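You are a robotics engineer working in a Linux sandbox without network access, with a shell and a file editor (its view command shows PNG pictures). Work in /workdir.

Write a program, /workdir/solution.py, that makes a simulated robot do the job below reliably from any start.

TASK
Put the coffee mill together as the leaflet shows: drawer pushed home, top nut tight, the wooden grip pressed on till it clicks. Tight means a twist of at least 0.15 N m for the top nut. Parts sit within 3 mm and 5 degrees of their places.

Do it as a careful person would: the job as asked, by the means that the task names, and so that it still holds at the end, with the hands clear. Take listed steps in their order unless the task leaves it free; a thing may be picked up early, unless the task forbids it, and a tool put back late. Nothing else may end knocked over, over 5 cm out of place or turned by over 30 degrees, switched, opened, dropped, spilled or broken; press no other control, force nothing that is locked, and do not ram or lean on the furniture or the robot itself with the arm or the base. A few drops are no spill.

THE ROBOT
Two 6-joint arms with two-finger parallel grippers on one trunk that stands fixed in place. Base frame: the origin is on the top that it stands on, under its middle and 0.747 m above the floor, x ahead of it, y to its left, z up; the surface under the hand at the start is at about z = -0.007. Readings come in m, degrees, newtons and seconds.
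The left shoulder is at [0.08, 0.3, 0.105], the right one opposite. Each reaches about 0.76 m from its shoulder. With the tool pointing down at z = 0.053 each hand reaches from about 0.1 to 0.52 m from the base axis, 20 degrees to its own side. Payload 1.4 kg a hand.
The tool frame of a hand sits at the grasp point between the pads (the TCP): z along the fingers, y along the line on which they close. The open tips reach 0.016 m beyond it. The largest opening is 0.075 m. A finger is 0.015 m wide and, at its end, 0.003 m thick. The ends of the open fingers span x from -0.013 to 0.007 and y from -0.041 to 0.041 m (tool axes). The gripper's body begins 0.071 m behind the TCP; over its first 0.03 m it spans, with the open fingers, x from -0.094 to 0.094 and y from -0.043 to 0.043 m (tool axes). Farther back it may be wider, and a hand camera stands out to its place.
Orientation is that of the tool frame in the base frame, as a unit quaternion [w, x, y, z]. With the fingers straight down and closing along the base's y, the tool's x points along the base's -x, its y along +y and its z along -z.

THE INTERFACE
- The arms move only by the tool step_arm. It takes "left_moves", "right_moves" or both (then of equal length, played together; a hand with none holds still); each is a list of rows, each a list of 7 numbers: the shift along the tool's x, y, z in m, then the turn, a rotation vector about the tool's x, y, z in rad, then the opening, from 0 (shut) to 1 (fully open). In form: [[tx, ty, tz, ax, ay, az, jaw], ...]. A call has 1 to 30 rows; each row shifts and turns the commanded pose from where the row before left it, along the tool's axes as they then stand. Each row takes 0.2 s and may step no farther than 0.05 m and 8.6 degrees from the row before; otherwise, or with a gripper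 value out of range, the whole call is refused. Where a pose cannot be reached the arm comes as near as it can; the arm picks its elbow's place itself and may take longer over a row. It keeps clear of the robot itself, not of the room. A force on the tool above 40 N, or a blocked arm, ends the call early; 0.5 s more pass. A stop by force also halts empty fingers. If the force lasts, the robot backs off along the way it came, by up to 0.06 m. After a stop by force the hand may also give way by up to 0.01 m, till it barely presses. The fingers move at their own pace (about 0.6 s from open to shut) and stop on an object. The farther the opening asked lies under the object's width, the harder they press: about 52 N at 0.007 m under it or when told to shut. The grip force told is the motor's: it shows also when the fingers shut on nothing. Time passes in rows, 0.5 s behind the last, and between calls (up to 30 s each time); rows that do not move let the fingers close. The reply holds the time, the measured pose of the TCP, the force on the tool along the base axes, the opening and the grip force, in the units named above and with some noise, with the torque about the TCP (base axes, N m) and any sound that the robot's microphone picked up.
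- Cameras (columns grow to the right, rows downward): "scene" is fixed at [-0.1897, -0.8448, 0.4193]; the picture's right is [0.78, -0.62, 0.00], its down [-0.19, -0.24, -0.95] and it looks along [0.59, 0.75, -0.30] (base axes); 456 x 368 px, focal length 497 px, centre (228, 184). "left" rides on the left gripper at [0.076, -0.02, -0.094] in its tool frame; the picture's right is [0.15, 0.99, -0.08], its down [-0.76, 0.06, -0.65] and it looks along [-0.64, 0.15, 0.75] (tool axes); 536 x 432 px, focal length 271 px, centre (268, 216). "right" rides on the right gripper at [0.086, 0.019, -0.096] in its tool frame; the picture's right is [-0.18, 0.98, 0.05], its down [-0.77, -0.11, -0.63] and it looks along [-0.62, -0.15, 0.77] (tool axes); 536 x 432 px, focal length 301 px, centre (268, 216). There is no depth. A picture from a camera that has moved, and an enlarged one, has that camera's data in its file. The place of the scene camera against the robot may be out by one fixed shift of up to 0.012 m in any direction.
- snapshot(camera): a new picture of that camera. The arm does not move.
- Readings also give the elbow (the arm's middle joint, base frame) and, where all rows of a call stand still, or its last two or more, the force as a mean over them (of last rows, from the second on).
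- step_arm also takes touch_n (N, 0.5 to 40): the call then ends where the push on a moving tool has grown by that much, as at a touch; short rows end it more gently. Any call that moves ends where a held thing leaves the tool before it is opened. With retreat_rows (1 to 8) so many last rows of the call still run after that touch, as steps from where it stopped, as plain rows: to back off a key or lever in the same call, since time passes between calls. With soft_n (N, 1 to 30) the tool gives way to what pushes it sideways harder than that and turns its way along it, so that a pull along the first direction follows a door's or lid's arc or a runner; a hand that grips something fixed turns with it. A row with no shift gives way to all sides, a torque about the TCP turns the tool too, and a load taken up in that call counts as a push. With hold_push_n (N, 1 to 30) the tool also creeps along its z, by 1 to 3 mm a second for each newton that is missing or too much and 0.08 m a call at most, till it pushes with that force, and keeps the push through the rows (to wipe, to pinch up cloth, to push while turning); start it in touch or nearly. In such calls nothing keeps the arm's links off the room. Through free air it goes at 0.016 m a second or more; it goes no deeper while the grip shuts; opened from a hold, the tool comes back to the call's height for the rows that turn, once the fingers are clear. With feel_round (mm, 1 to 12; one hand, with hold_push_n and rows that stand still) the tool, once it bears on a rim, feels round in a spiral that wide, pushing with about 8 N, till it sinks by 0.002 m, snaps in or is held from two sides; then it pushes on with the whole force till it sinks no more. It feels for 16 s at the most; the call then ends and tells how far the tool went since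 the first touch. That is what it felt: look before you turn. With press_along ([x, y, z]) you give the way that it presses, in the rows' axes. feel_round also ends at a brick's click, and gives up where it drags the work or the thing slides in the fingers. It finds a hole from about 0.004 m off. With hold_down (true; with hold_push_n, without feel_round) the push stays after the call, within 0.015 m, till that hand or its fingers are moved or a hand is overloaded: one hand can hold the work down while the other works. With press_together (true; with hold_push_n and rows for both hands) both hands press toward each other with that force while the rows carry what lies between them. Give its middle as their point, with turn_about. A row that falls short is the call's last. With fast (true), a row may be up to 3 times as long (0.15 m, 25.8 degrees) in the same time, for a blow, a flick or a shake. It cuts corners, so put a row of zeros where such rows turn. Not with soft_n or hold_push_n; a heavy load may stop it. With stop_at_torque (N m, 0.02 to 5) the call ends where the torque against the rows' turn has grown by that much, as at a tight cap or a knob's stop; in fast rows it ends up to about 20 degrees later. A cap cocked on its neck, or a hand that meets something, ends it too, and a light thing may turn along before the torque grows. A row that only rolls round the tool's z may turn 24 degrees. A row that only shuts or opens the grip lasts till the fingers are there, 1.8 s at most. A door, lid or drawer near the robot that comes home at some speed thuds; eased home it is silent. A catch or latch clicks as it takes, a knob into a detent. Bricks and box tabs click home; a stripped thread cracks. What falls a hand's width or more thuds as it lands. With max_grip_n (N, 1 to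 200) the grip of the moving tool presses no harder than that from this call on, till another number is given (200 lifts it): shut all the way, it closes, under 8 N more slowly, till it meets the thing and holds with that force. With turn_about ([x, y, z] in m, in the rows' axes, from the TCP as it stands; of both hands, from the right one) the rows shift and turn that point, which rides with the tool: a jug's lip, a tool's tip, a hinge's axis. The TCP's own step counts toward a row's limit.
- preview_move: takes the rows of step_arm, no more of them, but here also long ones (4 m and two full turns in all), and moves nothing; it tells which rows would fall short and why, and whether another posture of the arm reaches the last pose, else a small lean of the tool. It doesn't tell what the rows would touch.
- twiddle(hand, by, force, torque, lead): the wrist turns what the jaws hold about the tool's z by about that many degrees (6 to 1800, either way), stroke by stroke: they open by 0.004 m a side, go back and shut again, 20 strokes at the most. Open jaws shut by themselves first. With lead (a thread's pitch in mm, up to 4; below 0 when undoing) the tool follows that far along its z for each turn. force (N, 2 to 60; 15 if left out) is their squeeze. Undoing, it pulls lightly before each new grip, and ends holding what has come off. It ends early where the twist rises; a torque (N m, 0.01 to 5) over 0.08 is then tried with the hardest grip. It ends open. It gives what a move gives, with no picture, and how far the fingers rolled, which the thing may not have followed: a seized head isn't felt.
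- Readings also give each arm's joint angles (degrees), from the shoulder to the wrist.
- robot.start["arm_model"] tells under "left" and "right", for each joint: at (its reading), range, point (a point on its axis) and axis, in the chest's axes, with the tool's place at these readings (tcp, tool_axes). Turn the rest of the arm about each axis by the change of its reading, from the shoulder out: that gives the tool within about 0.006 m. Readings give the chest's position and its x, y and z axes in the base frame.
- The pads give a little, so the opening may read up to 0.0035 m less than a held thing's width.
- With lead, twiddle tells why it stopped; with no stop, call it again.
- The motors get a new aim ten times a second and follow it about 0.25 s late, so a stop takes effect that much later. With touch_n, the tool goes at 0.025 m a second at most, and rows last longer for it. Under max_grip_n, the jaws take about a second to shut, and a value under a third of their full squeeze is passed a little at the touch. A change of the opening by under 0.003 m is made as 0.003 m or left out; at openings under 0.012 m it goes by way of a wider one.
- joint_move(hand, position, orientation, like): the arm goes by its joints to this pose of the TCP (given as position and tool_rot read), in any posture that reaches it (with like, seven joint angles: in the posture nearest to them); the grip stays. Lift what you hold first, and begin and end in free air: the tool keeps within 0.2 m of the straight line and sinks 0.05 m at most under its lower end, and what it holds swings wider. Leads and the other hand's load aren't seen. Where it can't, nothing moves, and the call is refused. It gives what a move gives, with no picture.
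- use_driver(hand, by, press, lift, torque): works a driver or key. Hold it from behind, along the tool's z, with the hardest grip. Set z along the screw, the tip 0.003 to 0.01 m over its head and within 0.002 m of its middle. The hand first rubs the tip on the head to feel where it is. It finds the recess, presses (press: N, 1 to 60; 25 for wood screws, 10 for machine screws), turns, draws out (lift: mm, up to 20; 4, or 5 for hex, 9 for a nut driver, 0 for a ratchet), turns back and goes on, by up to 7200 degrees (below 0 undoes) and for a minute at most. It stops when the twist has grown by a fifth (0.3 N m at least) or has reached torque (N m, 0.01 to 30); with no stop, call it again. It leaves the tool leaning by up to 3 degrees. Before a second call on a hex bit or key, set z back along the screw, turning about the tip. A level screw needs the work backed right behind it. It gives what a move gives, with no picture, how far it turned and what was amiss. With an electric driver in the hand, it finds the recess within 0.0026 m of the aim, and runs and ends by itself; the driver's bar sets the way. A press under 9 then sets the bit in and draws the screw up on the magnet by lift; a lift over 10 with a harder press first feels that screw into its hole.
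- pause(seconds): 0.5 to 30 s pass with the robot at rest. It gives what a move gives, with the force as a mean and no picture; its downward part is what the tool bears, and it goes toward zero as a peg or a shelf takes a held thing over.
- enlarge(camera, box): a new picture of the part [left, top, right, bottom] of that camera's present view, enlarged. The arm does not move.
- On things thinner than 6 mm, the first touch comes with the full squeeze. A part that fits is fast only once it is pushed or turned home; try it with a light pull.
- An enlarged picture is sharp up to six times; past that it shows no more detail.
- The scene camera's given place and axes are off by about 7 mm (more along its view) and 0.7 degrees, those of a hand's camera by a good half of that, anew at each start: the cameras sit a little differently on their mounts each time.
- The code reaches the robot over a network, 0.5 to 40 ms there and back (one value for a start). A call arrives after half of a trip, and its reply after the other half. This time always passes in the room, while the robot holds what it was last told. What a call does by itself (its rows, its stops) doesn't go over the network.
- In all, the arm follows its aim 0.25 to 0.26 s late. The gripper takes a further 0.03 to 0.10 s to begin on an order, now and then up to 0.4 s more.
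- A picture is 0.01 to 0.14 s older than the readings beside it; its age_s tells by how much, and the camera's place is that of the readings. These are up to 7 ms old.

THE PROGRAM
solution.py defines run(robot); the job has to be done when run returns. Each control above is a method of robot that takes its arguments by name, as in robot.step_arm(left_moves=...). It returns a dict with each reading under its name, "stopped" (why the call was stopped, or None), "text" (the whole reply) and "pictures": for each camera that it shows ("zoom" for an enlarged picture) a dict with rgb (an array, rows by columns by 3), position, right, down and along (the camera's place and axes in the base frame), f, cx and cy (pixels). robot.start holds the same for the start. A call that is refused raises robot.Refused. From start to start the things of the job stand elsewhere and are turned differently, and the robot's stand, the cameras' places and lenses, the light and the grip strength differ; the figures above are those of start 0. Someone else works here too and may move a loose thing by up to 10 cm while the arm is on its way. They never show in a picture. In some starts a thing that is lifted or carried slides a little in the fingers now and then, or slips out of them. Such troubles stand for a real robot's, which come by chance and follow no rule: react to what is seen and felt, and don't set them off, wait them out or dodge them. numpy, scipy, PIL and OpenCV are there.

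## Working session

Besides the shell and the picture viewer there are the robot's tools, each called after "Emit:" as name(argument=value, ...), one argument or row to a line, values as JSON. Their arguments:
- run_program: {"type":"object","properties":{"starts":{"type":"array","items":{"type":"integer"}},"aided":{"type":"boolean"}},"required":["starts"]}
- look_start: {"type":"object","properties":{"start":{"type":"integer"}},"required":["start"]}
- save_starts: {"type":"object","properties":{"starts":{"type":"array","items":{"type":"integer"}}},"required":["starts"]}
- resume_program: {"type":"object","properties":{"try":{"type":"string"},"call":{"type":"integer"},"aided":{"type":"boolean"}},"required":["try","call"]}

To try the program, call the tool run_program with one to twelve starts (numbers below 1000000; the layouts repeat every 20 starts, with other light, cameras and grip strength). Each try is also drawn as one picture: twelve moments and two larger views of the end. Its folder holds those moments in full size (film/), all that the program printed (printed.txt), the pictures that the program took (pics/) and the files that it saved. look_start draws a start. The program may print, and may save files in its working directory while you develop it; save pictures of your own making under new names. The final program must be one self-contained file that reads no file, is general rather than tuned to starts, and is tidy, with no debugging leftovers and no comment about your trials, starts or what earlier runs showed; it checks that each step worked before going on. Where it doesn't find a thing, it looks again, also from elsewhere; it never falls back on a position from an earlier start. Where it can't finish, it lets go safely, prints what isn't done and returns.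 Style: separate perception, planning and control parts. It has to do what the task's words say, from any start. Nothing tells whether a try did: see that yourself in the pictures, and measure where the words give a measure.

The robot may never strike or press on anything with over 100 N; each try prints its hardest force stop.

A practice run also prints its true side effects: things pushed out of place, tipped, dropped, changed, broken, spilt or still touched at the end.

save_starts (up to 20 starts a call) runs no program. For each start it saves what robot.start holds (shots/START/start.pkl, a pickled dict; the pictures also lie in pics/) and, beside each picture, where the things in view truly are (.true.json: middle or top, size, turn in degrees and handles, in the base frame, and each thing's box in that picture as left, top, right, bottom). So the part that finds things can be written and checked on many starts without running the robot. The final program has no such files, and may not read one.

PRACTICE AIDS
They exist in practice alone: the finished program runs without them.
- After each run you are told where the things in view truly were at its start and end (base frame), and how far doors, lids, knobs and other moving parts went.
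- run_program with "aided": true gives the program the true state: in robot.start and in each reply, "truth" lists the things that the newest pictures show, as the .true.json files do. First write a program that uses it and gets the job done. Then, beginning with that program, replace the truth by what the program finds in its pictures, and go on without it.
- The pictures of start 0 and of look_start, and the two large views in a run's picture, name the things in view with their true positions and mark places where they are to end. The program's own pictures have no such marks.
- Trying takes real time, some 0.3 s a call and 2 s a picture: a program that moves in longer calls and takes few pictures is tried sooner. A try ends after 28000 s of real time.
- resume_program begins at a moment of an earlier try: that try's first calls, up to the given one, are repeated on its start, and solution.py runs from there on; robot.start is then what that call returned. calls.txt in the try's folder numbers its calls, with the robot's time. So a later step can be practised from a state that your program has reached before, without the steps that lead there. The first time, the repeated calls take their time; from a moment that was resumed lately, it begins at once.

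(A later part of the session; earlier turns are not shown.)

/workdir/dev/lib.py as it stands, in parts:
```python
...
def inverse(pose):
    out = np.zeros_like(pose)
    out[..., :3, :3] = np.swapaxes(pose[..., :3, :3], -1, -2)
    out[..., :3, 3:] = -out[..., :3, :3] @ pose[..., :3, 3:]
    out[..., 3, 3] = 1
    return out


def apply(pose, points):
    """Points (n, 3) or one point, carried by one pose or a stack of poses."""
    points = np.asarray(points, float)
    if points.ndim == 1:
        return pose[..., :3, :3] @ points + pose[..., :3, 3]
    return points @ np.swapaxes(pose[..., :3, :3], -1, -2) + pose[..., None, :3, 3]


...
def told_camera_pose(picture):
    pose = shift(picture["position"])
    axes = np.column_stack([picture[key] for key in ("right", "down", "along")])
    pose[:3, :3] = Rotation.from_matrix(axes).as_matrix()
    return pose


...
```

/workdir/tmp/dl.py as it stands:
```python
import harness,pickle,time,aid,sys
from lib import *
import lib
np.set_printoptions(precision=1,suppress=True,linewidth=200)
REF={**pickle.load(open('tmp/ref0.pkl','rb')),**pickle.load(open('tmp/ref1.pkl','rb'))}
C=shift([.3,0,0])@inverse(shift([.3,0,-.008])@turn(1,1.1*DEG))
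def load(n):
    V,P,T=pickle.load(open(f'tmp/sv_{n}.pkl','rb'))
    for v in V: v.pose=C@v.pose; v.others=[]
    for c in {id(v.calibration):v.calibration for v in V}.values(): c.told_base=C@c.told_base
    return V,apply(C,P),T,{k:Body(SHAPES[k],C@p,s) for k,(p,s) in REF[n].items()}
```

```bash
cd /workdir && cat src/60_control.py
```

```text
# ---------------------------------------------------------------------------
# Control: moving soft, sticky joints
#
# A joint only moves once its aim is a dead band ahead of it, so every aim is
# led by that much in the sense in which the joint has to go. Slow aims make a
# joint stick and jump; small corrections are therefore given as short pulses.
# ---------------------------------------------------------------------------

DEAD_BAND = np.array([0.45, 0.4, 0.45, 0.6, 0.85, 0.6]) * DEG
DEAD_BAND_PER_LOAD = np.array([0, 0.09, 0.1, 0.5, 0.5, 0]) * DEG  # per N m of gravity torque
DROOP = np.array([0, -0.02, 0.05, 0.1, 0.55, 0]) * DEG  # per N m of gravity torque
STIFFNESS = np.array([80.0, 80.0, 80.0, 15.0, 15.0, 15.0])  # N m per radian
ROW_SHIFT, ROW_TURN, ROWS_PER_CALL = 0.048, 8.3 * DEG, 30
PULSE_SCATTER = np.array([0.14, 0.18, 0.22, 0.12, 0.1, 0.1]) * DEG
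SHOULDER = np.eye(6)[1]
FULL_SQUEEZE = 200  # N, more than the fingers have
STAND = shift([0, 0, 2 * MM]) @ turn(1, -1.1 * DEG)  # the base frame against the table, till that is measured


def read_pose(side, reply):
    pose = shift(reply[f"{side}_position"])
    pose[:3, :3] = Rotation.from_quat(np.roll(reply[f"{side}_tool_rot"], -1)).as_matrix()
    return pose


def read_joints(side, reply):
    """The joint readings, refined by the tool's pose, which is told more finely."""
    sense = -SIDES[side]
    told = (np.delete(reply[f"{side}_joint angles"], 2) - [0, 0, 0, 0, 90, 0]) * [sense, 1, 1, 1, sense, sense] * DEG
    tool = tool_pose(told)
    weights = np.repeat([9, 0.8], 3)
    miss = pose_error(tool, inverse(ARM_BASES[side]) @ read_pose(side, reply), tool[:3, 3]) * weights
    slopes = jacobian(told, tool[:3, 3]) * weights[:, None]
    return told + np.linalg.solve(slopes.T @ slopes + np.eye(6), slopes.T @ miss)


def told_camera_pose(picture):
    pose = shift(picture["position"])
    axes = np.column_stack([picture[key] for key in ("right", "down", "along")])
    pose[:3, :3] = Rotation.from_matrix(axes).as_matrix()
    return pose


def paced(start, end, speed):
    """Joint angles, one set per row, that ease from start to end at a share of the top speed."""
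    poses = tool_pose(np.linspace(start, end, 9))
    steps = np.array([to_twist(step) for step in inverse(poses[:-1]) @ poses[1:]])
    rows = 8 * max(norm(steps[:, :3], axis=1).max() / ROW_SHIFT, norm(steps[:, 3:], axis=1).max() / ROW_TURN)
    share = np.linspace(0, 1, int(1.5 * rows / speed) + 3)[1:, None]
    return start + (end - start) * share ** 2 * (3 - 2 * share)


class Arm:
    """What the program knows of one arm: where it is and what it was last told."""

    def __init__(self, side, start):
        self.side = side
        mount = inverse(read_pose(side, start)) @ told_camera_pose(start["pictures"][side])
        self.calibration = Calibration(side, STAND @ ARM_BASES[side], mount)
        self.read = self.aim = read_joints(side, start)
        self.rounding = np.eye(4)  # from the aim to the pose that the rows add up to
        self.anchored = False  # whether the aim is exactly known
        self.play = np.zeros(6)  # on which side of its backlash each joint rests
        self.sense = np.zeros(6)  # on which side of its dead band each aim lies
        self.friction = np.ones(6)  # this arm's dead bands against the usual ones
        self.boost = np.full((2, 6), 0.6 * DEG)  # what a pulse needs beyond the dead band, down and up
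        self.weight, self.force = 0.0, np.zeros(3)  # what the tool has to carry, and to push with
        self.gap = self.opening = start[f"{side}_grip_width"]
        self.load, self.hold = None, np.eye(4)  # the held body and its pose in the tool frame
        self.way = []  # the tool poses by which it has come in from free air

    @property
    def q(self):
        return self.calibration.joints(self.read, self.play)

    @property
    def tool(self):
        return self.pose_at(self.q)

    @property
    def shoulder(self):
        return self.calibration.base[:3, 3]

    @property
    def jaw(self):
        return float(np.clip(self.opening / FULL_GAP, 0, 1))

    def pose_at(self, q):
        return self.calibration.base @ tool_pose(q)

    def joints_at(self, pose):
        return joints_for(inverse(self.calibration.base) @ pose)

    def slopes(self, point):
        """How each joint moves a point that rides on the tool, and turns the tool."""
        base = self.calibration.base
        return np.kron(np.eye(2), base[:3, :3]) @ jacobian(self.q, apply(inverse(base), point))

    def load_torques(self, q):
        return (self.force + self.weight * UP) @ jacobian(q, apply(tool_pose(q), PAD))[:3]

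    def dead_band(self, q):
        return self.friction * (DEAD_BAND + DEAD_BAND_PER_LOAD * np.abs(gravity_torques(q) - self.load_torques(q)))

    def aim_for(self, q, sense):
        read = q - self.calibration.errors[:6]
        read += q - self.calibration.joints(read, np.where(sense, sense, self.play))
        return read + sense * self.dead_band(q) - DROOP * gravity_torques(q) + self.load_torques(q) / STIFFNESS

    def aims_along(self, path):
        """The aims that lead the joints along a path."""
        aims, self.sense = [], np.zeros(6)
        for before, q in itertools.pairwise([self.q, *path]):
            self.sense = np.clip(self.sense + (q - before) / (0.15 * DEG), -1, 1)
            aims.append(self.aim_for(q, self.sense))
        return aims

    def rows(self, aims):
        """Rows within the joints' ranges and to a tenth of a millimetre, whose rounding errors don't add up."""
        margin = (0.5 if self.anchored else 2.5) * DEG
        aims = np.clip(aims, JOINT_MIN + margin, JOINT_MAX - margin)
        rows, told = [], tool_pose(self.aim) @ self.rounding
        for goal in tool_pose(aims):
            twist = to_twist(inverse(told) @ goal)
            for pose in between(told, goal, 1 + int(max(norm(twist[:3]) / ROW_SHIFT, norm(twist[3:]) / ROW_TURN))):
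                rows.append([*to_twist(inverse(told) @ pose).round(4).tolist(), self.jaw])
                told = told @ from_twist(rows[-1])
        self.aim, self.rounding = aims[-1], inverse(goal) @ told
        return rows

    def update(self, reply):
        read = read_joints(self.side, reply)
        change = (read - self.read) * (np.abs(read - self.read) > 0.08 * DEG)
        self.play = np.where(np.abs(change) > 2 * DEG, self.sense, np.clip(self.play + change / BACKLASH, -1, 1))
        self.read, self.gap = read, reply[f"{self.side}_grip_width"]
        if self.load is not None:
            self.load.pose = self.tool @ self.hold

    def unload(self):
        self.load, self.hold, self.weight = None, np.eye(4), 0.0

    def learn(self):
        """After a move through free air, corrects the dead bands by where the joints came to rest."""
        band, lag = self.dead_band(self.q), self.aim - self.aim_for(self.q, self.sense)
        dbg("learn", self.side[0], lag / DEG, self.sense, self.friction * 10, "w %.1f" % np.linalg.lstsq((jacobian(self.q, apply(tool_pose(self.q), PAD))[2] / STIFFNESS * (abs(self.sense) == 1))[:, None], lag, rcond=None)[0][0], level=4)  #DBG
        surprise = np.clip(self.sense * lag / band, -0.5, 0.5) * (np.abs(self.sense) == 1)
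        self.friction = np.clip(self.friction * (1 + 0.1 * surprise), 0.6, 1.7)


class Rig:
    """The robot's two arms and hand cameras."""

    def __init__(self, robot):
        self.robot = robot
        self.arms = [Arm(side, robot.start) for side in SIDES]
        self.reply = robot.start
        self.clicks = 0  # how many the microphone has picked up

    def send(self, aims, **options):
        """Plays one list of joint aims per arm; all motions come down to this."""
        rows = {arm: arm.rows(some) for arm, some in aims.items()}
        count = max(map(len, rows.values()))
        for arm, some in rows.items():
            some += [[0.0] * 6 + [arm.jaw]] * (count - len(some))
        for first in range(0, count, ROWS_PER_CALL):
            moves = {f"{arm.side}_moves": some[first:first + ROWS_PER_CALL] for arm, some in rows.items()}
            self.reply = self.robot.step_arm(**moves, **options)
            self.clicks += len(re.findall(r"heard:.*(snap|click)", self.reply["text"]))
            stopped = self.reply["stopped"] or "short by" in self.reply["text"] and "stopped short"
            if stopped:
                break
        for arm in self.arms:
            arm.update(self.reply)
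        if stopped:
            for arm in self.arms:
                arm.aim, arm.anchored = arm.read if self.reply["stopped"] else arm.aim_for(arm.q, np.zeros(6)), False
            raise (Slip if "held thing" in stopped else Trouble)(f"an arm was {stopped}")

    def anchor(self, arm):
        """Sends an arm in free air to where it is, so that its aim is known: at the start, and after a stop."""
        pose = ARM_BASES[arm.side] @ tool_pose(arm.read)
        quaternion = np.roll(Rotation.from_matrix(pose[:3, :3]).as_quat(), 1)
        with contextlib.suppress(self.robot.Refused):
            self.reply = self.robot.joint_move(hand=arm.side, position=pose[:3, 3].tolist(), orientation=quaternion.tolist(),
                                               like=list(self.reply[f"{arm.side}_joint angles"]))
            arm.aim, arm.rounding, arm.anchored = arm.read, np.eye(4), True
            arm.update(self.reply)
        dbg("anchor", arm.side, arm.anchored)  #DBG

    def drive(self, paths, **options):
        if not all(np.all((path > JOINT_MIN - 3 * DEG) & (path < JOINT_MAX + 3 * DEG)) for path in paths.values()):
            raise Trouble("a pose is out of reach")
        self.send({arm: arm.aims_along(path) for arm, path in paths.items()}, **options)
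        dbg_state(self, paths)  #DBG

    def travel(self, routes, speed=0.9):
        """Takes one arm or both through free air, by way of some joint waypoints."""
        self.drive({arm: np.vstack([paced(a, b, speed) for a, b in itertools.pairwise([arm.q, *route])])
                    for arm, route in routes.items()})
        for arm, route in routes.items():
            arm.learn() if arm.anchored else self.anchor(arm)
            if norm(arm.tool[:3, 3] - arm.pose_at(route[-1])[:3, 3]) > 0.03:
                raise Trouble(f"the {arm.side} arm didn't get where it was sent")

    def slide(self, arm, pose, step=6 * MM):
        """Moves the tool straight to a pose, by so much a row; what it holds turns about its own origin."""
        twist = to_twist(inverse(arm.tool) @ pose)
        count = 1 + int(max(norm(twist[:3]), 0.08 * norm(twist[3:])) / step)
        self.drive({arm: arm.joints_at(between(arm.tool @ arm.hold, pose @ arm.hold, count) @ inverse(arm.hold))})

    def withdraw(self, arm):
        """Backs the tool out alongside the way by which it came in."""
        while len(arm.way) > 1:
            (outer, inner), arm.way = arm.way[-2:], arm.way[:-1]
            leg = unit(outer[:3, 3] - inner[:3, 3])
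            left = (outer - arm.tool)[:3, 3] @ leg
            askew = to_twist(inverse(inner) @ arm.tool)
            goal = outer @ from_twist(askew * 25 * DEG / max(norm(askew[3:]), 25 * DEG))
            goal[:3, 3] = arm.tool[:3, 3] + left * leg
            if left > 0:
                self.slide(arm, goal, 9 * MM)

    def pulse(self, arm, nudge):
        """Kicks some joints on by a little, and learns how hard a kick each one needs."""
        before, arm.sense = arm.q, np.sign(nudge)
        side = (nudge > 0).astype(int), np.arange(6)
        peak = arm.aim_for(before + nudge, arm.sense) + arm.sense * arm.boost[side] + 0.3 * nudge
        self.send({arm: [peak, arm.aim_for(before + nudge, np.zeros(6))]})
        short = (before + nudge - arm.q) * arm.sense
        dbg("pulse", nudge / DEG * 10, (arm.q - before) / DEG * 10, arm.boost[side] / DEG * 10, level=4)  #DBG
        gain = np.where(short > 0.7 * np.abs(nudge), 0.22 * DEG, np.clip(0.5 * short, -0.25 * DEG, 0.15 * DEG))
        arm.boost[side] = np.clip(arm.boost[side] + gain, -0.2 * DEG, 1.5 * DEG)

    def trim(self, arm, pose, point, tolerance, tries=12, on_arc=False):
        """Nudges as few joints as will do, till a point on the tool and its turn are within tolerance.

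        With `on_arc`, the arc on which the shoulder swings that point counts as the vertical.
        """
        rider = apply(inverse(pose), point)
        for count in range(tries):
            here = apply(arm.tool, rider)
            slopes, measure = arm.slopes(here), np.eye(6)
            if on_arc:
                measure[:2, 2] = -slopes[:2, 1] / slopes[2, 1]
            miss = measure @ pose_error(arm.tool, pose, here) / tolerance
            slopes = measure @ slopes / tolerance[:, None]
            dbg("trim", count, miss * tolerance / [MM, MM, MM, DEG, DEG, DEG], level=2)  #DBG
            if np.abs(miss).max() < 1:
                return True
            choices = []
            for chosen in list(itertools.product((0, 1), repeat=6))[1:]:
                nudge = np.linalg.lstsq(slopes * chosen, miss, rcond=1e-6)[0] * chosen
                choices.append((norm(miss - slopes @ nudge) ** 2 + norm(slopes * chosen * PULSE_SCATTER) ** 2, nudge))
            nudge = min(choices, key=lambda choice: choice[0])[1]
            if np.abs(nudge).max() > 1.5 * DEG:
                self.drive({arm: np.linspace(arm.q, arm.q + nudge, 3)[1:]})
            else:
                self.pulse(arm, nudge)
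        return False

    def relax(self, *arms):
        """Takes the aims back to where the arms are, so that they push on nothing."""
        for arm in arms:
            arm.force = np.zeros(3)
        self.drive({arm: np.array([arm.q] * 2) for arm in arms})

    def set_gap(self, arm, opening, squeeze=FULL_SQUEEZE):
        arm.opening = opening
        self.drive({arm: np.array([arm.q] * (3 if opening else 6))}, max_grip_n=squeeze)

    def twist(self, arm):
        """The torque that works against a clockwise turn about the vertical, with the joints' friction."""
        return self.reply[f"{arm.side}_wrist_torque"][2]

    def view(self, arm, picture=None):
        return View(picture or self.robot.start["pictures"][arm.side], arm.calibration, arm.read, arm.play, arm.gap)

    def sees(self, arm, points):
        whole = self.view(arm)
        pixels, depth = whole.project(np.array([points]))
        return np.mean((sample(whole.open_area(), pixels) == 255) & (depth > 0) & (depth < 0.5)) > 0.4

    def look(self, arm, points=None):
        """A picture from a hand's camera; with points, an enlarged one of just those."""
        if points is None:
            return self.view(arm, self.robot.snapshot(camera=arm.side)["pictures"][arm.side])
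        whole = self.view(arm)
        pixels = np.clip(whole.project(points)[0], 0, whole.size)
        half = whole.size * np.clip((np.ptp(pixels, axis=0) / whole.size).max() * 1.1 + 0.06, 1 / 6, 1) / 2
        middle = np.clip((pixels.min(0) + pixels.max(0)) / 2, half, whole.size - half)
        box = np.r_[middle - half, middle + half].round().astype(int).tolist()
        return self.view(arm, self.robot.enlarge(camera=arm.side, box=box)["pictures"]["zoom"])
```

```bash
cd /workdir && cat src/64_handling.py
```

```text
# ---------------------------------------------------------------------------
# Control: looking for parts, taking them and letting them go
# ---------------------------------------------------------------------------

SURVEY = np.array([
    [0, 0, 80, 75, 0, 0], [40, -25, 100, 80, 15, 80], [35, -25, 110, 80, -50, 100], [5, -10, 105, 75, -40, 105],
    [5, -30, 115, 75, -60, 100], [-50, -20, 65, 80, -30, 105], [-65, -20, 110, 75, -60, 75], [-25, -10, 95, 45, 0, 0],
    [60, -15, 95, 75, 10, -65], [50, -20, 75, 80, -5, -105], [45, -35, 110, 75, -5, -110], [55, -30, 105, 80, 20, -90],
    [40, -10, 95, 75, 40, -95], [50, 15, 70, 75, 45, -105], [40, -5, 45, 75, 60, -105], [-5, 10, 75, 80, 50, -100],
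    [-5, -15, 90, 80, 60, -100], [-20, -35, 110, 75, 50, -100], [-25, -25, 100, 80, 15, -105],
    [15, -35, 120, 80, 30, -105], [50, -35, 125, 65, 60, -90], [45, 0, 100, 40, 50, -100]]) * DEG
PARKED = np.array([5, -25, 90, 78, 0, 0]) * DEG


def mirrored(arm, q):
    """The left arm's joint angles, or their mirror image for the right arm."""
    sign = SIDES[arm.side]
    return q * [sign, 1, 1, 1, sign, sign]


class Handler:
    """Moves the arms about the scene, and keeps the scene up to date."""

    def __init__(self, robot):
        self.rig, self.scene = Rig(robot), Scene()
        self.arms, self.parts = self.rig.arms, self.scene.parts
        self.planner = Planner(self.scene, self.arms)
        self.doubted = set()  # the parts that a glance has missed during this step, rightly or not

    def free_arms(self):
        return [arm for arm in self.arms if arm.load is None]

    def held_parts(self):
        return [self.scene.name_of(arm.load) for arm in self.arms if arm.load is not None]

    def loose_parts(self):
        """The parts that rest on the table by themselves."""
        return [name for name, body in self.parts.items() if body not in self.scene.stack
                and name not in self.held_parts() and body.skin()[:, 2].min() < 4 * MM]

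    # Getting about

    def leave(self, arm):
        """Backs an arm out into free air. Empty fingers then shut as it sets off, unless something is between them."""
        self.rig.withdraw(arm)
        if arm.load is None and nearest(self.parts.values(), finger_balls(arm, arm.q, 0)) > 2 * MM:
            arm.opening = 0

    def go(self, arm, q, opening=0):
        """Takes an arm to a posture, and there opens its empty fingers; the other arm makes way if it has to."""
        self.leave(arm)
        other = self.planner.other(arm)
        if apart(cover(arm, q, opening), cover(other, other.q, other.gap)) < 8 * MM:
            self.park(other)
        try:
            route = self.planner.route(arm, q)
        except Trouble:
            self.park(other)
            route = self.planner.route(arm, q, 8 * MM)
        self.rig.travel({arm: route})
        if arm.load is None and opening != arm.opening:
            self.rig.set_gap(arm, opening)

    def park(self, arm):
        self.leave(arm)
        self.rig.travel({arm: self.planner.route(arm, mirrored(arm, PARKED))})

    def enter(self, arm, way, opening=0):
        """Takes an arm to the beginning of a way in, which it will also leave by."""
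        self.go(arm, arm.joints_at(way[0]), opening)
        arm.way = way

    def watch(self, arm, tools, points, elevation=25 * DEG):
        """Takes the other arm clear of this arm's way through some tool poses, to see the points from another side."""
        helper, q = self.planner.other(arm), arm.joints_at(tools)
        swept = cover(arm, np.vstack([np.linspace(q[0], q[1], 6), q[2:]]), FULL_GAP)
        own = unit((tools[-1] @ arm.calibration.mount)[:3, 3] - tools[-1, :3, 3])
        blockers = [*self.scene.stack, *gripper_bodies(tools[-1], 0.03)]
        self.go(helper, self.planner.viewpoint(helper, points, 0.27, elevation, lambda ways: -4 * (ways @ own) ** 2,
                                               blockers, swept))

    # Looking

    def survey(self):
        """Looks the table over with both hands' cameras, calibrates the arms, and finds the parts and all else."""
        rig, scene = self.rig, self.scene
        views = [rig.look(arm) for arm in self.arms]
        rig.travel({arm: [arm.joints_at(lifted(arm.tool, 0.035) @ turn(1, -4 * DEG))] for arm in self.arms})
        for count, q in enumerate(SURVEY):
            for arm in self.arms:
                arm.opening = FULL_GAP * (count < 2)
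            rig.travel({arm: [mirrored(arm, q)] for arm in self.arms})
            views += [rig.look(arm) for arm in self.arms]
        points = calibrate(views)
        scene.lost, volume = set(LOOKS), EdgeVolume(views, WORK_AREA)
        for name in LOOKS:
            if name in scene.lost and (found := scene.search(name, volume)):
                scene.put(name, found[0])
        if len(scene.parts) < 3:
            raise Trouble("the mill's parts aren't on the table")
        points = apply(scene.level(views, [arm.calibration for arm in self.arms]), points)
        scene.room = Room(views, points, list(self.parts.values()))

    def find_lost(self):
        """Looks for the lost parts: where they may have dropped in, around where they were, and all over the table."""
        scene = self.scene
        for look in (self.look_in_seat, self.look_around, self.look_everywhere):
            for name in LOOKS:
                if name in scene.lost and (name in self.parts or look == self.look_everywhere):
                    look(name)
        scene.room.admit(self.parts.values())

    def look_in_seat(self, name):
        body = self.parts[name]
        for seat in seats_for(name, self.parts):
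            last_seen, body.pose = body.pose, seat
            if refit_fallen(self.scene, name, self.close_up(all_round(body), 0.24, 35 * DEG)):
                self.scene.lost.discard(name)
                self.scene.stack += [body] * in_place(name, self.parts)
                return
            body.pose = last_seen

    def look_around(self, name):
        spot, views = self.parts[name].middle() * [1, 1, 0.3], []
        for arm in self.arms:
            self.park(arm)
        for arm in self.free_arms():
            for way in apply(turn(2, heading(arm.shoulder - spot) + np.array([-1.4, 0, 1.4])), [1, 0, 0]):
                self.go(arm, self.planner.viewpoint(arm, [spot], 0.33, 55 * DEG, lambda ways: 5 * ways @ way, floor=0.16))
                views.append(self.rig.look(arm))
            self.park(arm)
        self.pick_out(EdgeVolume(views, spot[:2] + [[-0.2], [0.2]]))

    def look_everywhere(self, name):
        self.pick_out(self.overview())
        if name in self.scene.lost:
            raise Trouble(f"can't find the {name}")

    def review(self):
        """Looks whether the loose parts are still where they were, and notes where those are that have gone."""
        scene, volume = self.scene, self.overview()
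        for name in self.loose_parts():
            before = [(thing, thing.pose) for thing in (*self.parts.values(), *volume.views)]
            views = nearest_views(volume.views, self.parts[name].middle(), 6)
            if len(views) > 1 and not refit_standing(scene, name, views):
                scene.lose(name)
            restore(before)
        self.pick_out(volume)
        scene.lost.clear()

    def overview(self):
        views = []
        for arm in self.free_arms():
            postures = mirrored(arm, SURVEY)
            for q in postures[self.planner.clearance(arm, postures, 0) > 25 * MM]:
                self.go(arm, q)
                views.append(self.rig.look(arm))
            self.park(arm)
        return EdgeVolume(views, WORK_AREA)

    def pick_out(self, volume):
        """Searches some pictures for the lost parts, and takes a closer look at each find."""
        dbg_mark(self, volume)  #DBG
        for name in LOOKS:
            if name in self.scene.lost:
                any(self.examine(name, suspect) for suspect in self.scene.suspects(name, volume))

    def examine(self, name, suspect):
        """Takes a close look at what may be a lost part; tells whether it is."""
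        last_seen = [(body, body.pose) for body in self.parts.values()]
        self.scene.put(name, suspect)
        with contextlib.suppress(Trouble):
            views = self.close_up(self.parts[name].corners(1.8), 0.3, 50 * DEG, floor=0.16)
            dbg_mark(self, views)  #DBG
            if refit_tumbled(self.scene, name, views):
                return True
        restore(last_seen)
        self.scene.lose(name)
        return False

    def close_up(self, points, distance, elevation, floor=0.06):
        for arm in self.free_arms():
            self.go(arm, self.planner.viewpoint(arm, points, distance, elevation, None, self.scene.stack, floor=floor))
        return self.views(self.free_arms()[0], points)

    def views(self, arm, points):
        """Close pictures of some points from this arm's camera, and from the other one if it sees them."""
        other = self.planner.other(arm)
        views = [self.rig.look(a, points) for a in (arm, other) if a is arm or self.rig.sees(a, points)]
        for view, onlooker in zip(views, (other, arm)):
            view.others = gripper_bodies(onlooker.tool, onlooker.gap)
        return views

    def glance(self):
        """Looks whether the loose parts that are in plain view are still where they were."""
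        for arm in self.arms:
            view, other = self.rig.look(arm), self.planner.other(arm)
            view.others = gripper_bodies(other.tool, other.gap)
            for name in sorted(set(self.loose_parts()) - self.doubted):
                sight_line = as_balls(np.linspace(view.pose[:3, 3], self.parts[name].middle(), 20))
                if apart(sight_line, arm_balls(other, other.q)) > 0 and is_gone(self.scene, name, view):
                    self.doubted.add(name)
                    raise self.scene.lose(name)

    def confirm(self, arm, name):
        """Checks that a part on the table is still where it was, and refines its pose."""
        body = self.parts[name]
        before = body.skin()
        if not refit_standing(self.scene, name, self.views(arm, np.vstack([b.corners() for b in self.scene.group(name)]))):
            raise self.scene.lose(name)
        if norm(body.skin() - before, axis=1).max() > 8 * MM:
            raise Trouble(f"the {name} has shifted")

    def sight(self, arm, focus=()):
        """Refines how the held part sits in the hand and, with points to focus on there, where the mill is."""
        name = self.scene.name_of(arm.load)
        views = self.views(arm, np.vstack([arm.load.corners(), *focus]))
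        seen = refit_held(self.scene, name, apply(arm.tool, PAD), views, len(focus) > 0)
        arm.hold = inverse(arm.tool) @ arm.load.pose
        if not seen:
            raise Trouble(f"the {name} doesn't show in the hand as it should")

    # Taking and letting go

    def take(self, name, transfer):
        rig, arm, body = self.rig, transfer.arm, self.parts[name]
        dbg("take", name, arm.side, transfer.cost, arm.joints_at(np.concatenate([[body.pose], transfer.stations[[0, -1]]]) @ transfer.grasp).ravel() / DEG)  #DBG
        tool = body.pose @ transfer.grasp
        height = hover_height(body, tool)
        self.enter(arm, lifted(tool, np.array([height, 0])), opening_for(transfer.width))
        self.confirm(arm, name)
        self.glance()
        tool = lifted(body.pose @ transfer.grasp, height - 5 * MM)
        rig.trim(arm, tool, apply(tool, PAD), spread(2, 4, 2, 2))
        rig.slide(arm, lifted(body.pose @ transfer.grasp, 3 * MM))
        self.confirm(arm, name)
        self.close_on(arm, name, body.pose @ transfer.grasp, transfer.width)
        arm.weight = WEIGHTS.get(name, 0.0)
        rig.withdraw(arm)
        self.sight(arm)

    def close_on(self, arm, name, tool, width):
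        pad = apply(tool, PAD)
        self.rig.trim(arm, tool, pad, spread(1.2, 1.2, 1, 1))
        self.rig.set_gap(arm, 0)
        dbg("gap", arm.gap / MM, width / MM)  #DBG
        if not max(width - 4.5 * MM, 1 * MM) < arm.gap < width + 3 * MM:
            raise Trouble(f"the fingers missed the {name}")
        arm.load, arm.hold = self.parts[name], inverse(arm.tool) @ self.parts[name].pose
        arm.hold[1, 3] -= apply(inverse(arm.tool), pad)[1]

    def fetch(self, name, transfer, focus, elevation=25 * DEG):
        """Brings a part to the first station of its transfer, while the other camera watches some points."""
        arm, body = transfer.arm, self.parts[name]
        self.watch(arm, np.concatenate([[body.pose], transfer.stations]) @ transfer.grasp, focus, elevation)
        if self.rig.sees(self.planner.other(arm), self.parts["mill"].corners()) and arm.load is not self.parts["mill"]:
            self.confirm(self.planner.other(arm), "mill")
        if arm.load is None:
            self.take(name, transfer)
        self.enter(arm, transfer.stations @ inverse(arm.hold))

    def bring(self, arm, pose, point, tolerance, tries=12, on_arc=False):
        """Trims the held part to a pose; the tolerance holds at a point (mm) of the part."""
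        return self.rig.trim(arm, pose @ inverse(arm.hold), arm.load.at(pose).point(point), tolerance, tries, on_arc)

    def release(self, arm):
        arm.weight = 0.0
        self.rig.relax(arm)
        arm.unload()
        self.rig.set_gap(arm, opening_for(arm.gap - 4 * MM))

    def carry(self, name, transfer):
        """Moves a part to another place on the table."""
        arm, body, place = transfer.arm, self.parts[name], transfer.stations[-1]
        self.fetch(name, transfer, body.at(place).corners(), 40 * DEG)
        with contextlib.suppress(Trouble):
            self.sight(arm)
        self.rig.slide(arm, lifted(place, 9 * MM) @ inverse(arm.hold))
        self.bring(arm, lifted(place, 7 * MM), (0, 0, 0), spread(3, 3, 1.5, 2))
        self.rig.slide(arm, lifted(place, -3 * MM) @ inverse(arm.hold), 3 * MM)
        self.release(arm)
        body.pose = settled(body.at(aligned(body.pose, place[:3, 2])))
        if not lying(body):
            self.scene.fallen.discard(name)
        self.rig.withdraw(arm)
        self.confirm(arm, name)

    def recover(self):
        """Brings the arms back into free air after something went wrong, and notes what they have lost."""
        for arm in self.arms:
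            self.rig.relax(arm)
            if arm.load is not None and arm.gap < 1 * MM:
                self.scene.lose(self.scene.name_of(arm.load))
                arm.unload()
            if arm.load is None and arm.gap > arm.opening + 2 * MM:
                self.release(arm)
            self.rig.withdraw(arm)
```

```bash
cd /workdir && ls tmp | head -100; ls runs | tail -30; df -h . | tail -1; cat dev/t.py | head -150
```

```text
a.py
a1.py
a2.py
a3.py
a4.py
a5.py
a6.py
b.py
ba_005_start2.pkl
ba_005_start6.pkl
c.py
cal_009_start1.pkl
cal_009_start13.pkl
cal_009_start16.pkl
cal_009_start6.pkl
cal_009_start8.pkl
cal_009_start9.pkl
col0.pkl
col10.pkl
d.py
d0.py
d1.py
d2.py
d3.py
d4.py
d5.py
d6.py
d7.py
dims.py
dl.py
dr.py
dropstat.py
e.py
e2.py
exp2.py
exp4.py
f.py
fallback_040.py
fk.py
fr.py
fr2.py
fr3.py
g.py
g1.pkl
g1.py
h.py
h2.py
h3.py
h4.py
lay.py
lf.py
lib18.py
m.png
m2.png
meet.npy
mk.py
mont.py
n1.py
n2.py
n3.py
o0
o1
old_job.py
ortho.py
ov.py
p1.py
p2.py
p3.py
p4.py
p5.py
plot.py
q1.py
ref0.pkl
ref1.pkl
ringstat.py
sc_0.pkl
sc_1.pkl
sc_10.pkl
sc_11.pkl
sc_12.pkl
sc_13.pkl
sc_14.pkl
sc_15.pkl
sc_16.pkl
sc_17.pkl
sc_18.pkl
sc_19.pkl
sc_2.pkl
sc_3.pkl
sc_4.pkl
sc_5.pkl
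sc_6.pkl
sc_7.pkl
sc_8.pkl
sc_9.pkl
scenes0.png
scenes1.png
seatstat.py
sol_a.py
solution_059.py
046_start119
046_start120
046_start121
046_start122
046_start123
046_start124
047_start124
048_start124
049_start124
050_start124
051_start125
051_start126
051_start127
051_start128
051_start129
051_start130
052_start126
053_start126
054_start131
054_start132
054_start133
054_start134
055_start132
056_start130
057_start130
058_start127
059_start135
059_start136
059_start137
059_start138
/dev/vda        252G   19G   63G  24% /
import harness as H, lib, traceback, time
from lib import *
from harness import dbg,dbg_mark,rel
def start(robot,resume=None): return H.begin(robot,resume)
def dropper(drops):
    enter=Handler.enter
    def f(s,arm,way,opening=0):
        name=s.scene.name_of(arm.load) if arm.load is not None else None
        if name not in drops: return enter(s,arm,way,opening)
        share=drops.pop(name); route=s.planner.route(arm,arm.joints_at(way[0]))
        path=np.vstack([paced(a,b,.9) for a,b in itertools.pairwise([arm.q,*route])]); k=int(share*len(path)); path=path[:k+3]
        rows=arm.rows(arm.aims_along(path))
        for r in rows[-4:]: r[6]=min(1,(arm.gap+.012)/.075)
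        for i in range(0,len(rows),30): s.rig.reply=s.rig.robot.step_arm(**{arm.side+'_moves':rows[i:i+30]})
        arm.update(s.rig.reply); dbg('TEXT dropped',name,arm.load.pose[:3,3]/MM); s.rig.set_gap(arm,0)
        raise Trouble('dropped')
    Handler.enter=f
def full(robot,resume=None,until=None,attempts=None,drops=None):
    if isinstance(drops,str):
        rnd=np.random.default_rng(int(abs(np.sum(robot.start['left_position'])*1e4+np.sum(robot.start['right_tool_rot'])*1e6)))
        drops={n:rnd.uniform(.15,.7) for n in drops.split()}
    if drops: dropper(dict(drops))
    if isinstance(resume,list):
        from ld import load
        def off(r):
            j=load(*r)[0]; return sum(norm(a.read-read_joints(a.side,robot.start)) for a in j.arms)
        resume=min(resume,key=off)
    P,job=H.begin(robot,resume); t0=time.time()
    if attempts: lib.ATTEMPTS=attempts
    try:
        if job is None: job=Assembly(P); job.survey(); job.title=job.steps()[0][0]
        for a in job.arms: a.anchored=getattr(a,'anchored',False)
        job.planner.whim=0; job.doubted=set(); job.scene.fallen=getattr(job.scene,'fallen',job.scene.lost-{'mill','holder'})
        steps=job.steps(); k=[s[0] for s in steps].index(job.title)
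        if resume and job.count: job.recover()
        for s in steps[k:]:
            if until and until in s[0]: job.title=s[0]; dbg_mark(job,s[0]); return
            job.attempt(*s)
        job.finish(); print('DONE')
    except Trouble as e: print('GAVE UP',job.title,e)
    except Exception: print(traceback.format_exc()[-900:])
    finally: print(P.n,'calls %.0fs'%(time.time()-t0))
```

View /workdir/start0/pics/000_scene.png

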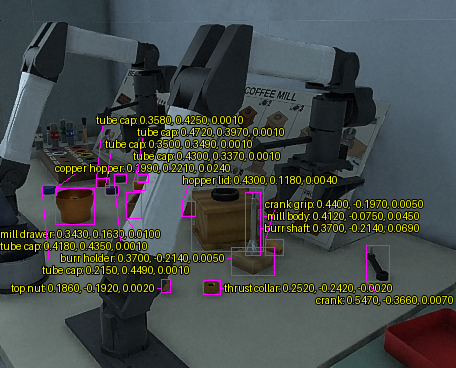

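```bash
cd /workdir && cat tmp/lf.py; ls tmp/*.png; ls runs/059_start135 runs/059_start135/pics | head -30; ls runs/00[1-8]* -d
```

```text
from dl import *
import json,glob
outs=[]
def add(tag,cands):
    def sc(c):
        v=np.array([.58,0,.13])-c[0][:3,3]; return (c[0][:3,2]@v+.3*v[0])/norm(v)
    T,f,c,get=max(cands,key=sc)
    y,z=np.meshgrid(np.linspace(.3,-.3,480),np.linspace(.30,-.01,250))
    P=apply(inverse(T),np.stack([.58+(z-.12)*.55,y,z],-1)); uv=(P[...,:2]/P[...,2:]*f+c).astype(np.float32)
    o=cv2.remap(get(),uv,None,cv2.INTER_CUBIC); o=cv2.convertScaleAbs(o,alpha=210/np.percentile(o,95)); cv2.putText(o,tag,(2,14),0,.5,(0,0,255)); outs.append(o)
for d in sorted(glob.glob('runs/059*')):
    C=[]
    for f in sorted(glob.glob(d+'/pics/*.json'))[:50]:
        if 'scene' in f: continue
        j=json.load(open(f)); C.append((told_camera_pose(j),j['f'],[j['cx'],j['cy']],lambda f=f:cv2.imread(f[:-5]+'.png')))
    add(d[-3:],C)
for n in range(0,12):
    V=load(n)[0]; add(str(n),[(v.pose,v.f,v.centre,lambda v=v:v.rgb[...,::-1].copy()) for v in V])
cv2.imwrite('tmp/m.png',np.vstack([np.hstack(outs[i:i+4]) for i in range(0,len(outs),4)]))
tmp/m.png
tmp/m2.png
tmp/scenes0.png
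tmp/scenes1.png
runs/059_start135:
calls.txt
film
film.png
pics
printed.txt
solution.py

runs/059_start135/pics:
000_left.json
000_left.png
000_right.json
000_right.png
000_scene.json
000_scene.png
001_left.json
001_left.png
002_right.json
002_right.png
007_left.json
007_left.png
008_right.json
008_right.png
011_left.json
011_left.png
012_right.json
012_right.png
014_left.json
014_left.png
015_right.json
runs/002_start1
runs/003_start2
runs/004_start2
runs/005_start2
runs/005_start6
runs/006_start6
runs/008_start13
```

```bash
cd /workdir && ls runs/002_start1 runs/002_start1/pics runs/003_start2/pics | head -80; ls start0/pics; ls shots | head -30
```

```text
runs/002_start1:
pics

runs/002_start1/pics:
000_scene.png
000_left.json
000_left.png
000_right.json
000_right.png
000_scene.json
000_scene.png
0
1
10
11
12
13
14
15
16
17
18
19
2
22
26
3
33
4
42
5
6
7
8
9ls: cannot access 'runs/003_start2/pics': No such file or directory
```

```bash
cd /workdir && cat > tmp/lf2.py <<'E'
from dl import *
import json,glob
C=[]
for d in sorted(glob.glob('runs/00*'))+sorted(glob.glob('runs/059*'))+sorted(glob.glob('shots/*')):
    for f in sorted(glob.glob(d+'/pics/*.json'))[:80]:
        if 'true' in f: continue
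        j=json.load(open(f)); T=told_camera_pose(j); v=np.array([.58,0,.13])-T[:3,3]
        c=T[:3,2]@v/norm(v)
        if c>.93: C.append((j['f']/norm(v)*v[0]/norm(v),f))
C.sort(reverse=True)
for c in C[:12]: print(c)
E
./py tmp/lf2.py
```

```text
(np.float64(1312.2906063572489), 'runs/059_start138/pics/141_zoom.json')
(np.float64(1305.7980952743462), 'runs/059_start138/pics/123_zoom.json')
(np.float64(1305.2636151585484), 'runs/059_start138/pics/134_zoom.json')
(np.float64(1299.1149978596861), 'runs/059_start138/pics/128_zoom.json')
(np.float64(1291.097020224895), 'runs/059_start138/pics/161_zoom.json')
(np.float64(1178.0343168864192), 'runs/059_start138/pics/127_zoom.json')
(np.float64(1154.9076218848465), 'runs/059_start137/pics/164_zoom.json')
(np.float64(1135.3686525743324), 'runs/059_start138/pics/156_zoom.json')
(np.float64(1064.4797889891195), 'runs/059_start138/pics/140_zoom.json')
(np.float64(943.2848265631636), 'runs/059_start138/pics/129_left.json')
(np.float64(935.1168537670193), 'runs/059_start138/pics/145_zoom.json')
(np.float64(912.9818314911141), 'runs/059_start138/pics/152_zoom.json')
```

```bash
cd /workdir && cat > tmp/lf3.py <<'E'
from dl import *
import json,glob
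outs=[]
def add(tag,cands):
    def sc(c):
        v=np.array([.58,0,.13])-c[0][:3,3]; return (c[0][:3,2]@v+.3*v[0])/norm(v)
    T,f,c,get=max(cands,key=sc)
    y,z=np.meshgrid(np.linspace(.27,-.27,860),np.linspace(.29,-.01,480))
    P=apply(inverse(T),np.stack([.58+(z-.12)*.55,y,z],-1)); uv=(P[...,:2]/P[...,2:]*f+c).astype(np.float32)
    o=cv2.remap(get(),uv,None,cv2.INTER_CUBIC); o=cv2.convertScaleAbs(o,alpha=210/np.percentile(o,95)); cv2.putText(o,tag,(2,14),0,.5,(0,0,255)); outs.append(o)
for d in sorted(glob.glob('runs/059*')):
    C=[]
    for f in sorted(glob.glob(d+'/pics/*.json'))[:50]:
        if 'scene' in f: continue
        j=json.load(open(f)); C.append((told_camera_pose(j),j['f'],[j['cx'],j['cy']],lambda f=f:cv2.imread(f[:-5]+'.png')))
    add(d[-3:],C)
cv2.imwrite('tmp/m.png',np.vstack([np.hstack(outs[i:i+2]) for i in range(0,len(outs),2)]))
E
./py tmp/lf3.py
```

```text
(no output)
```

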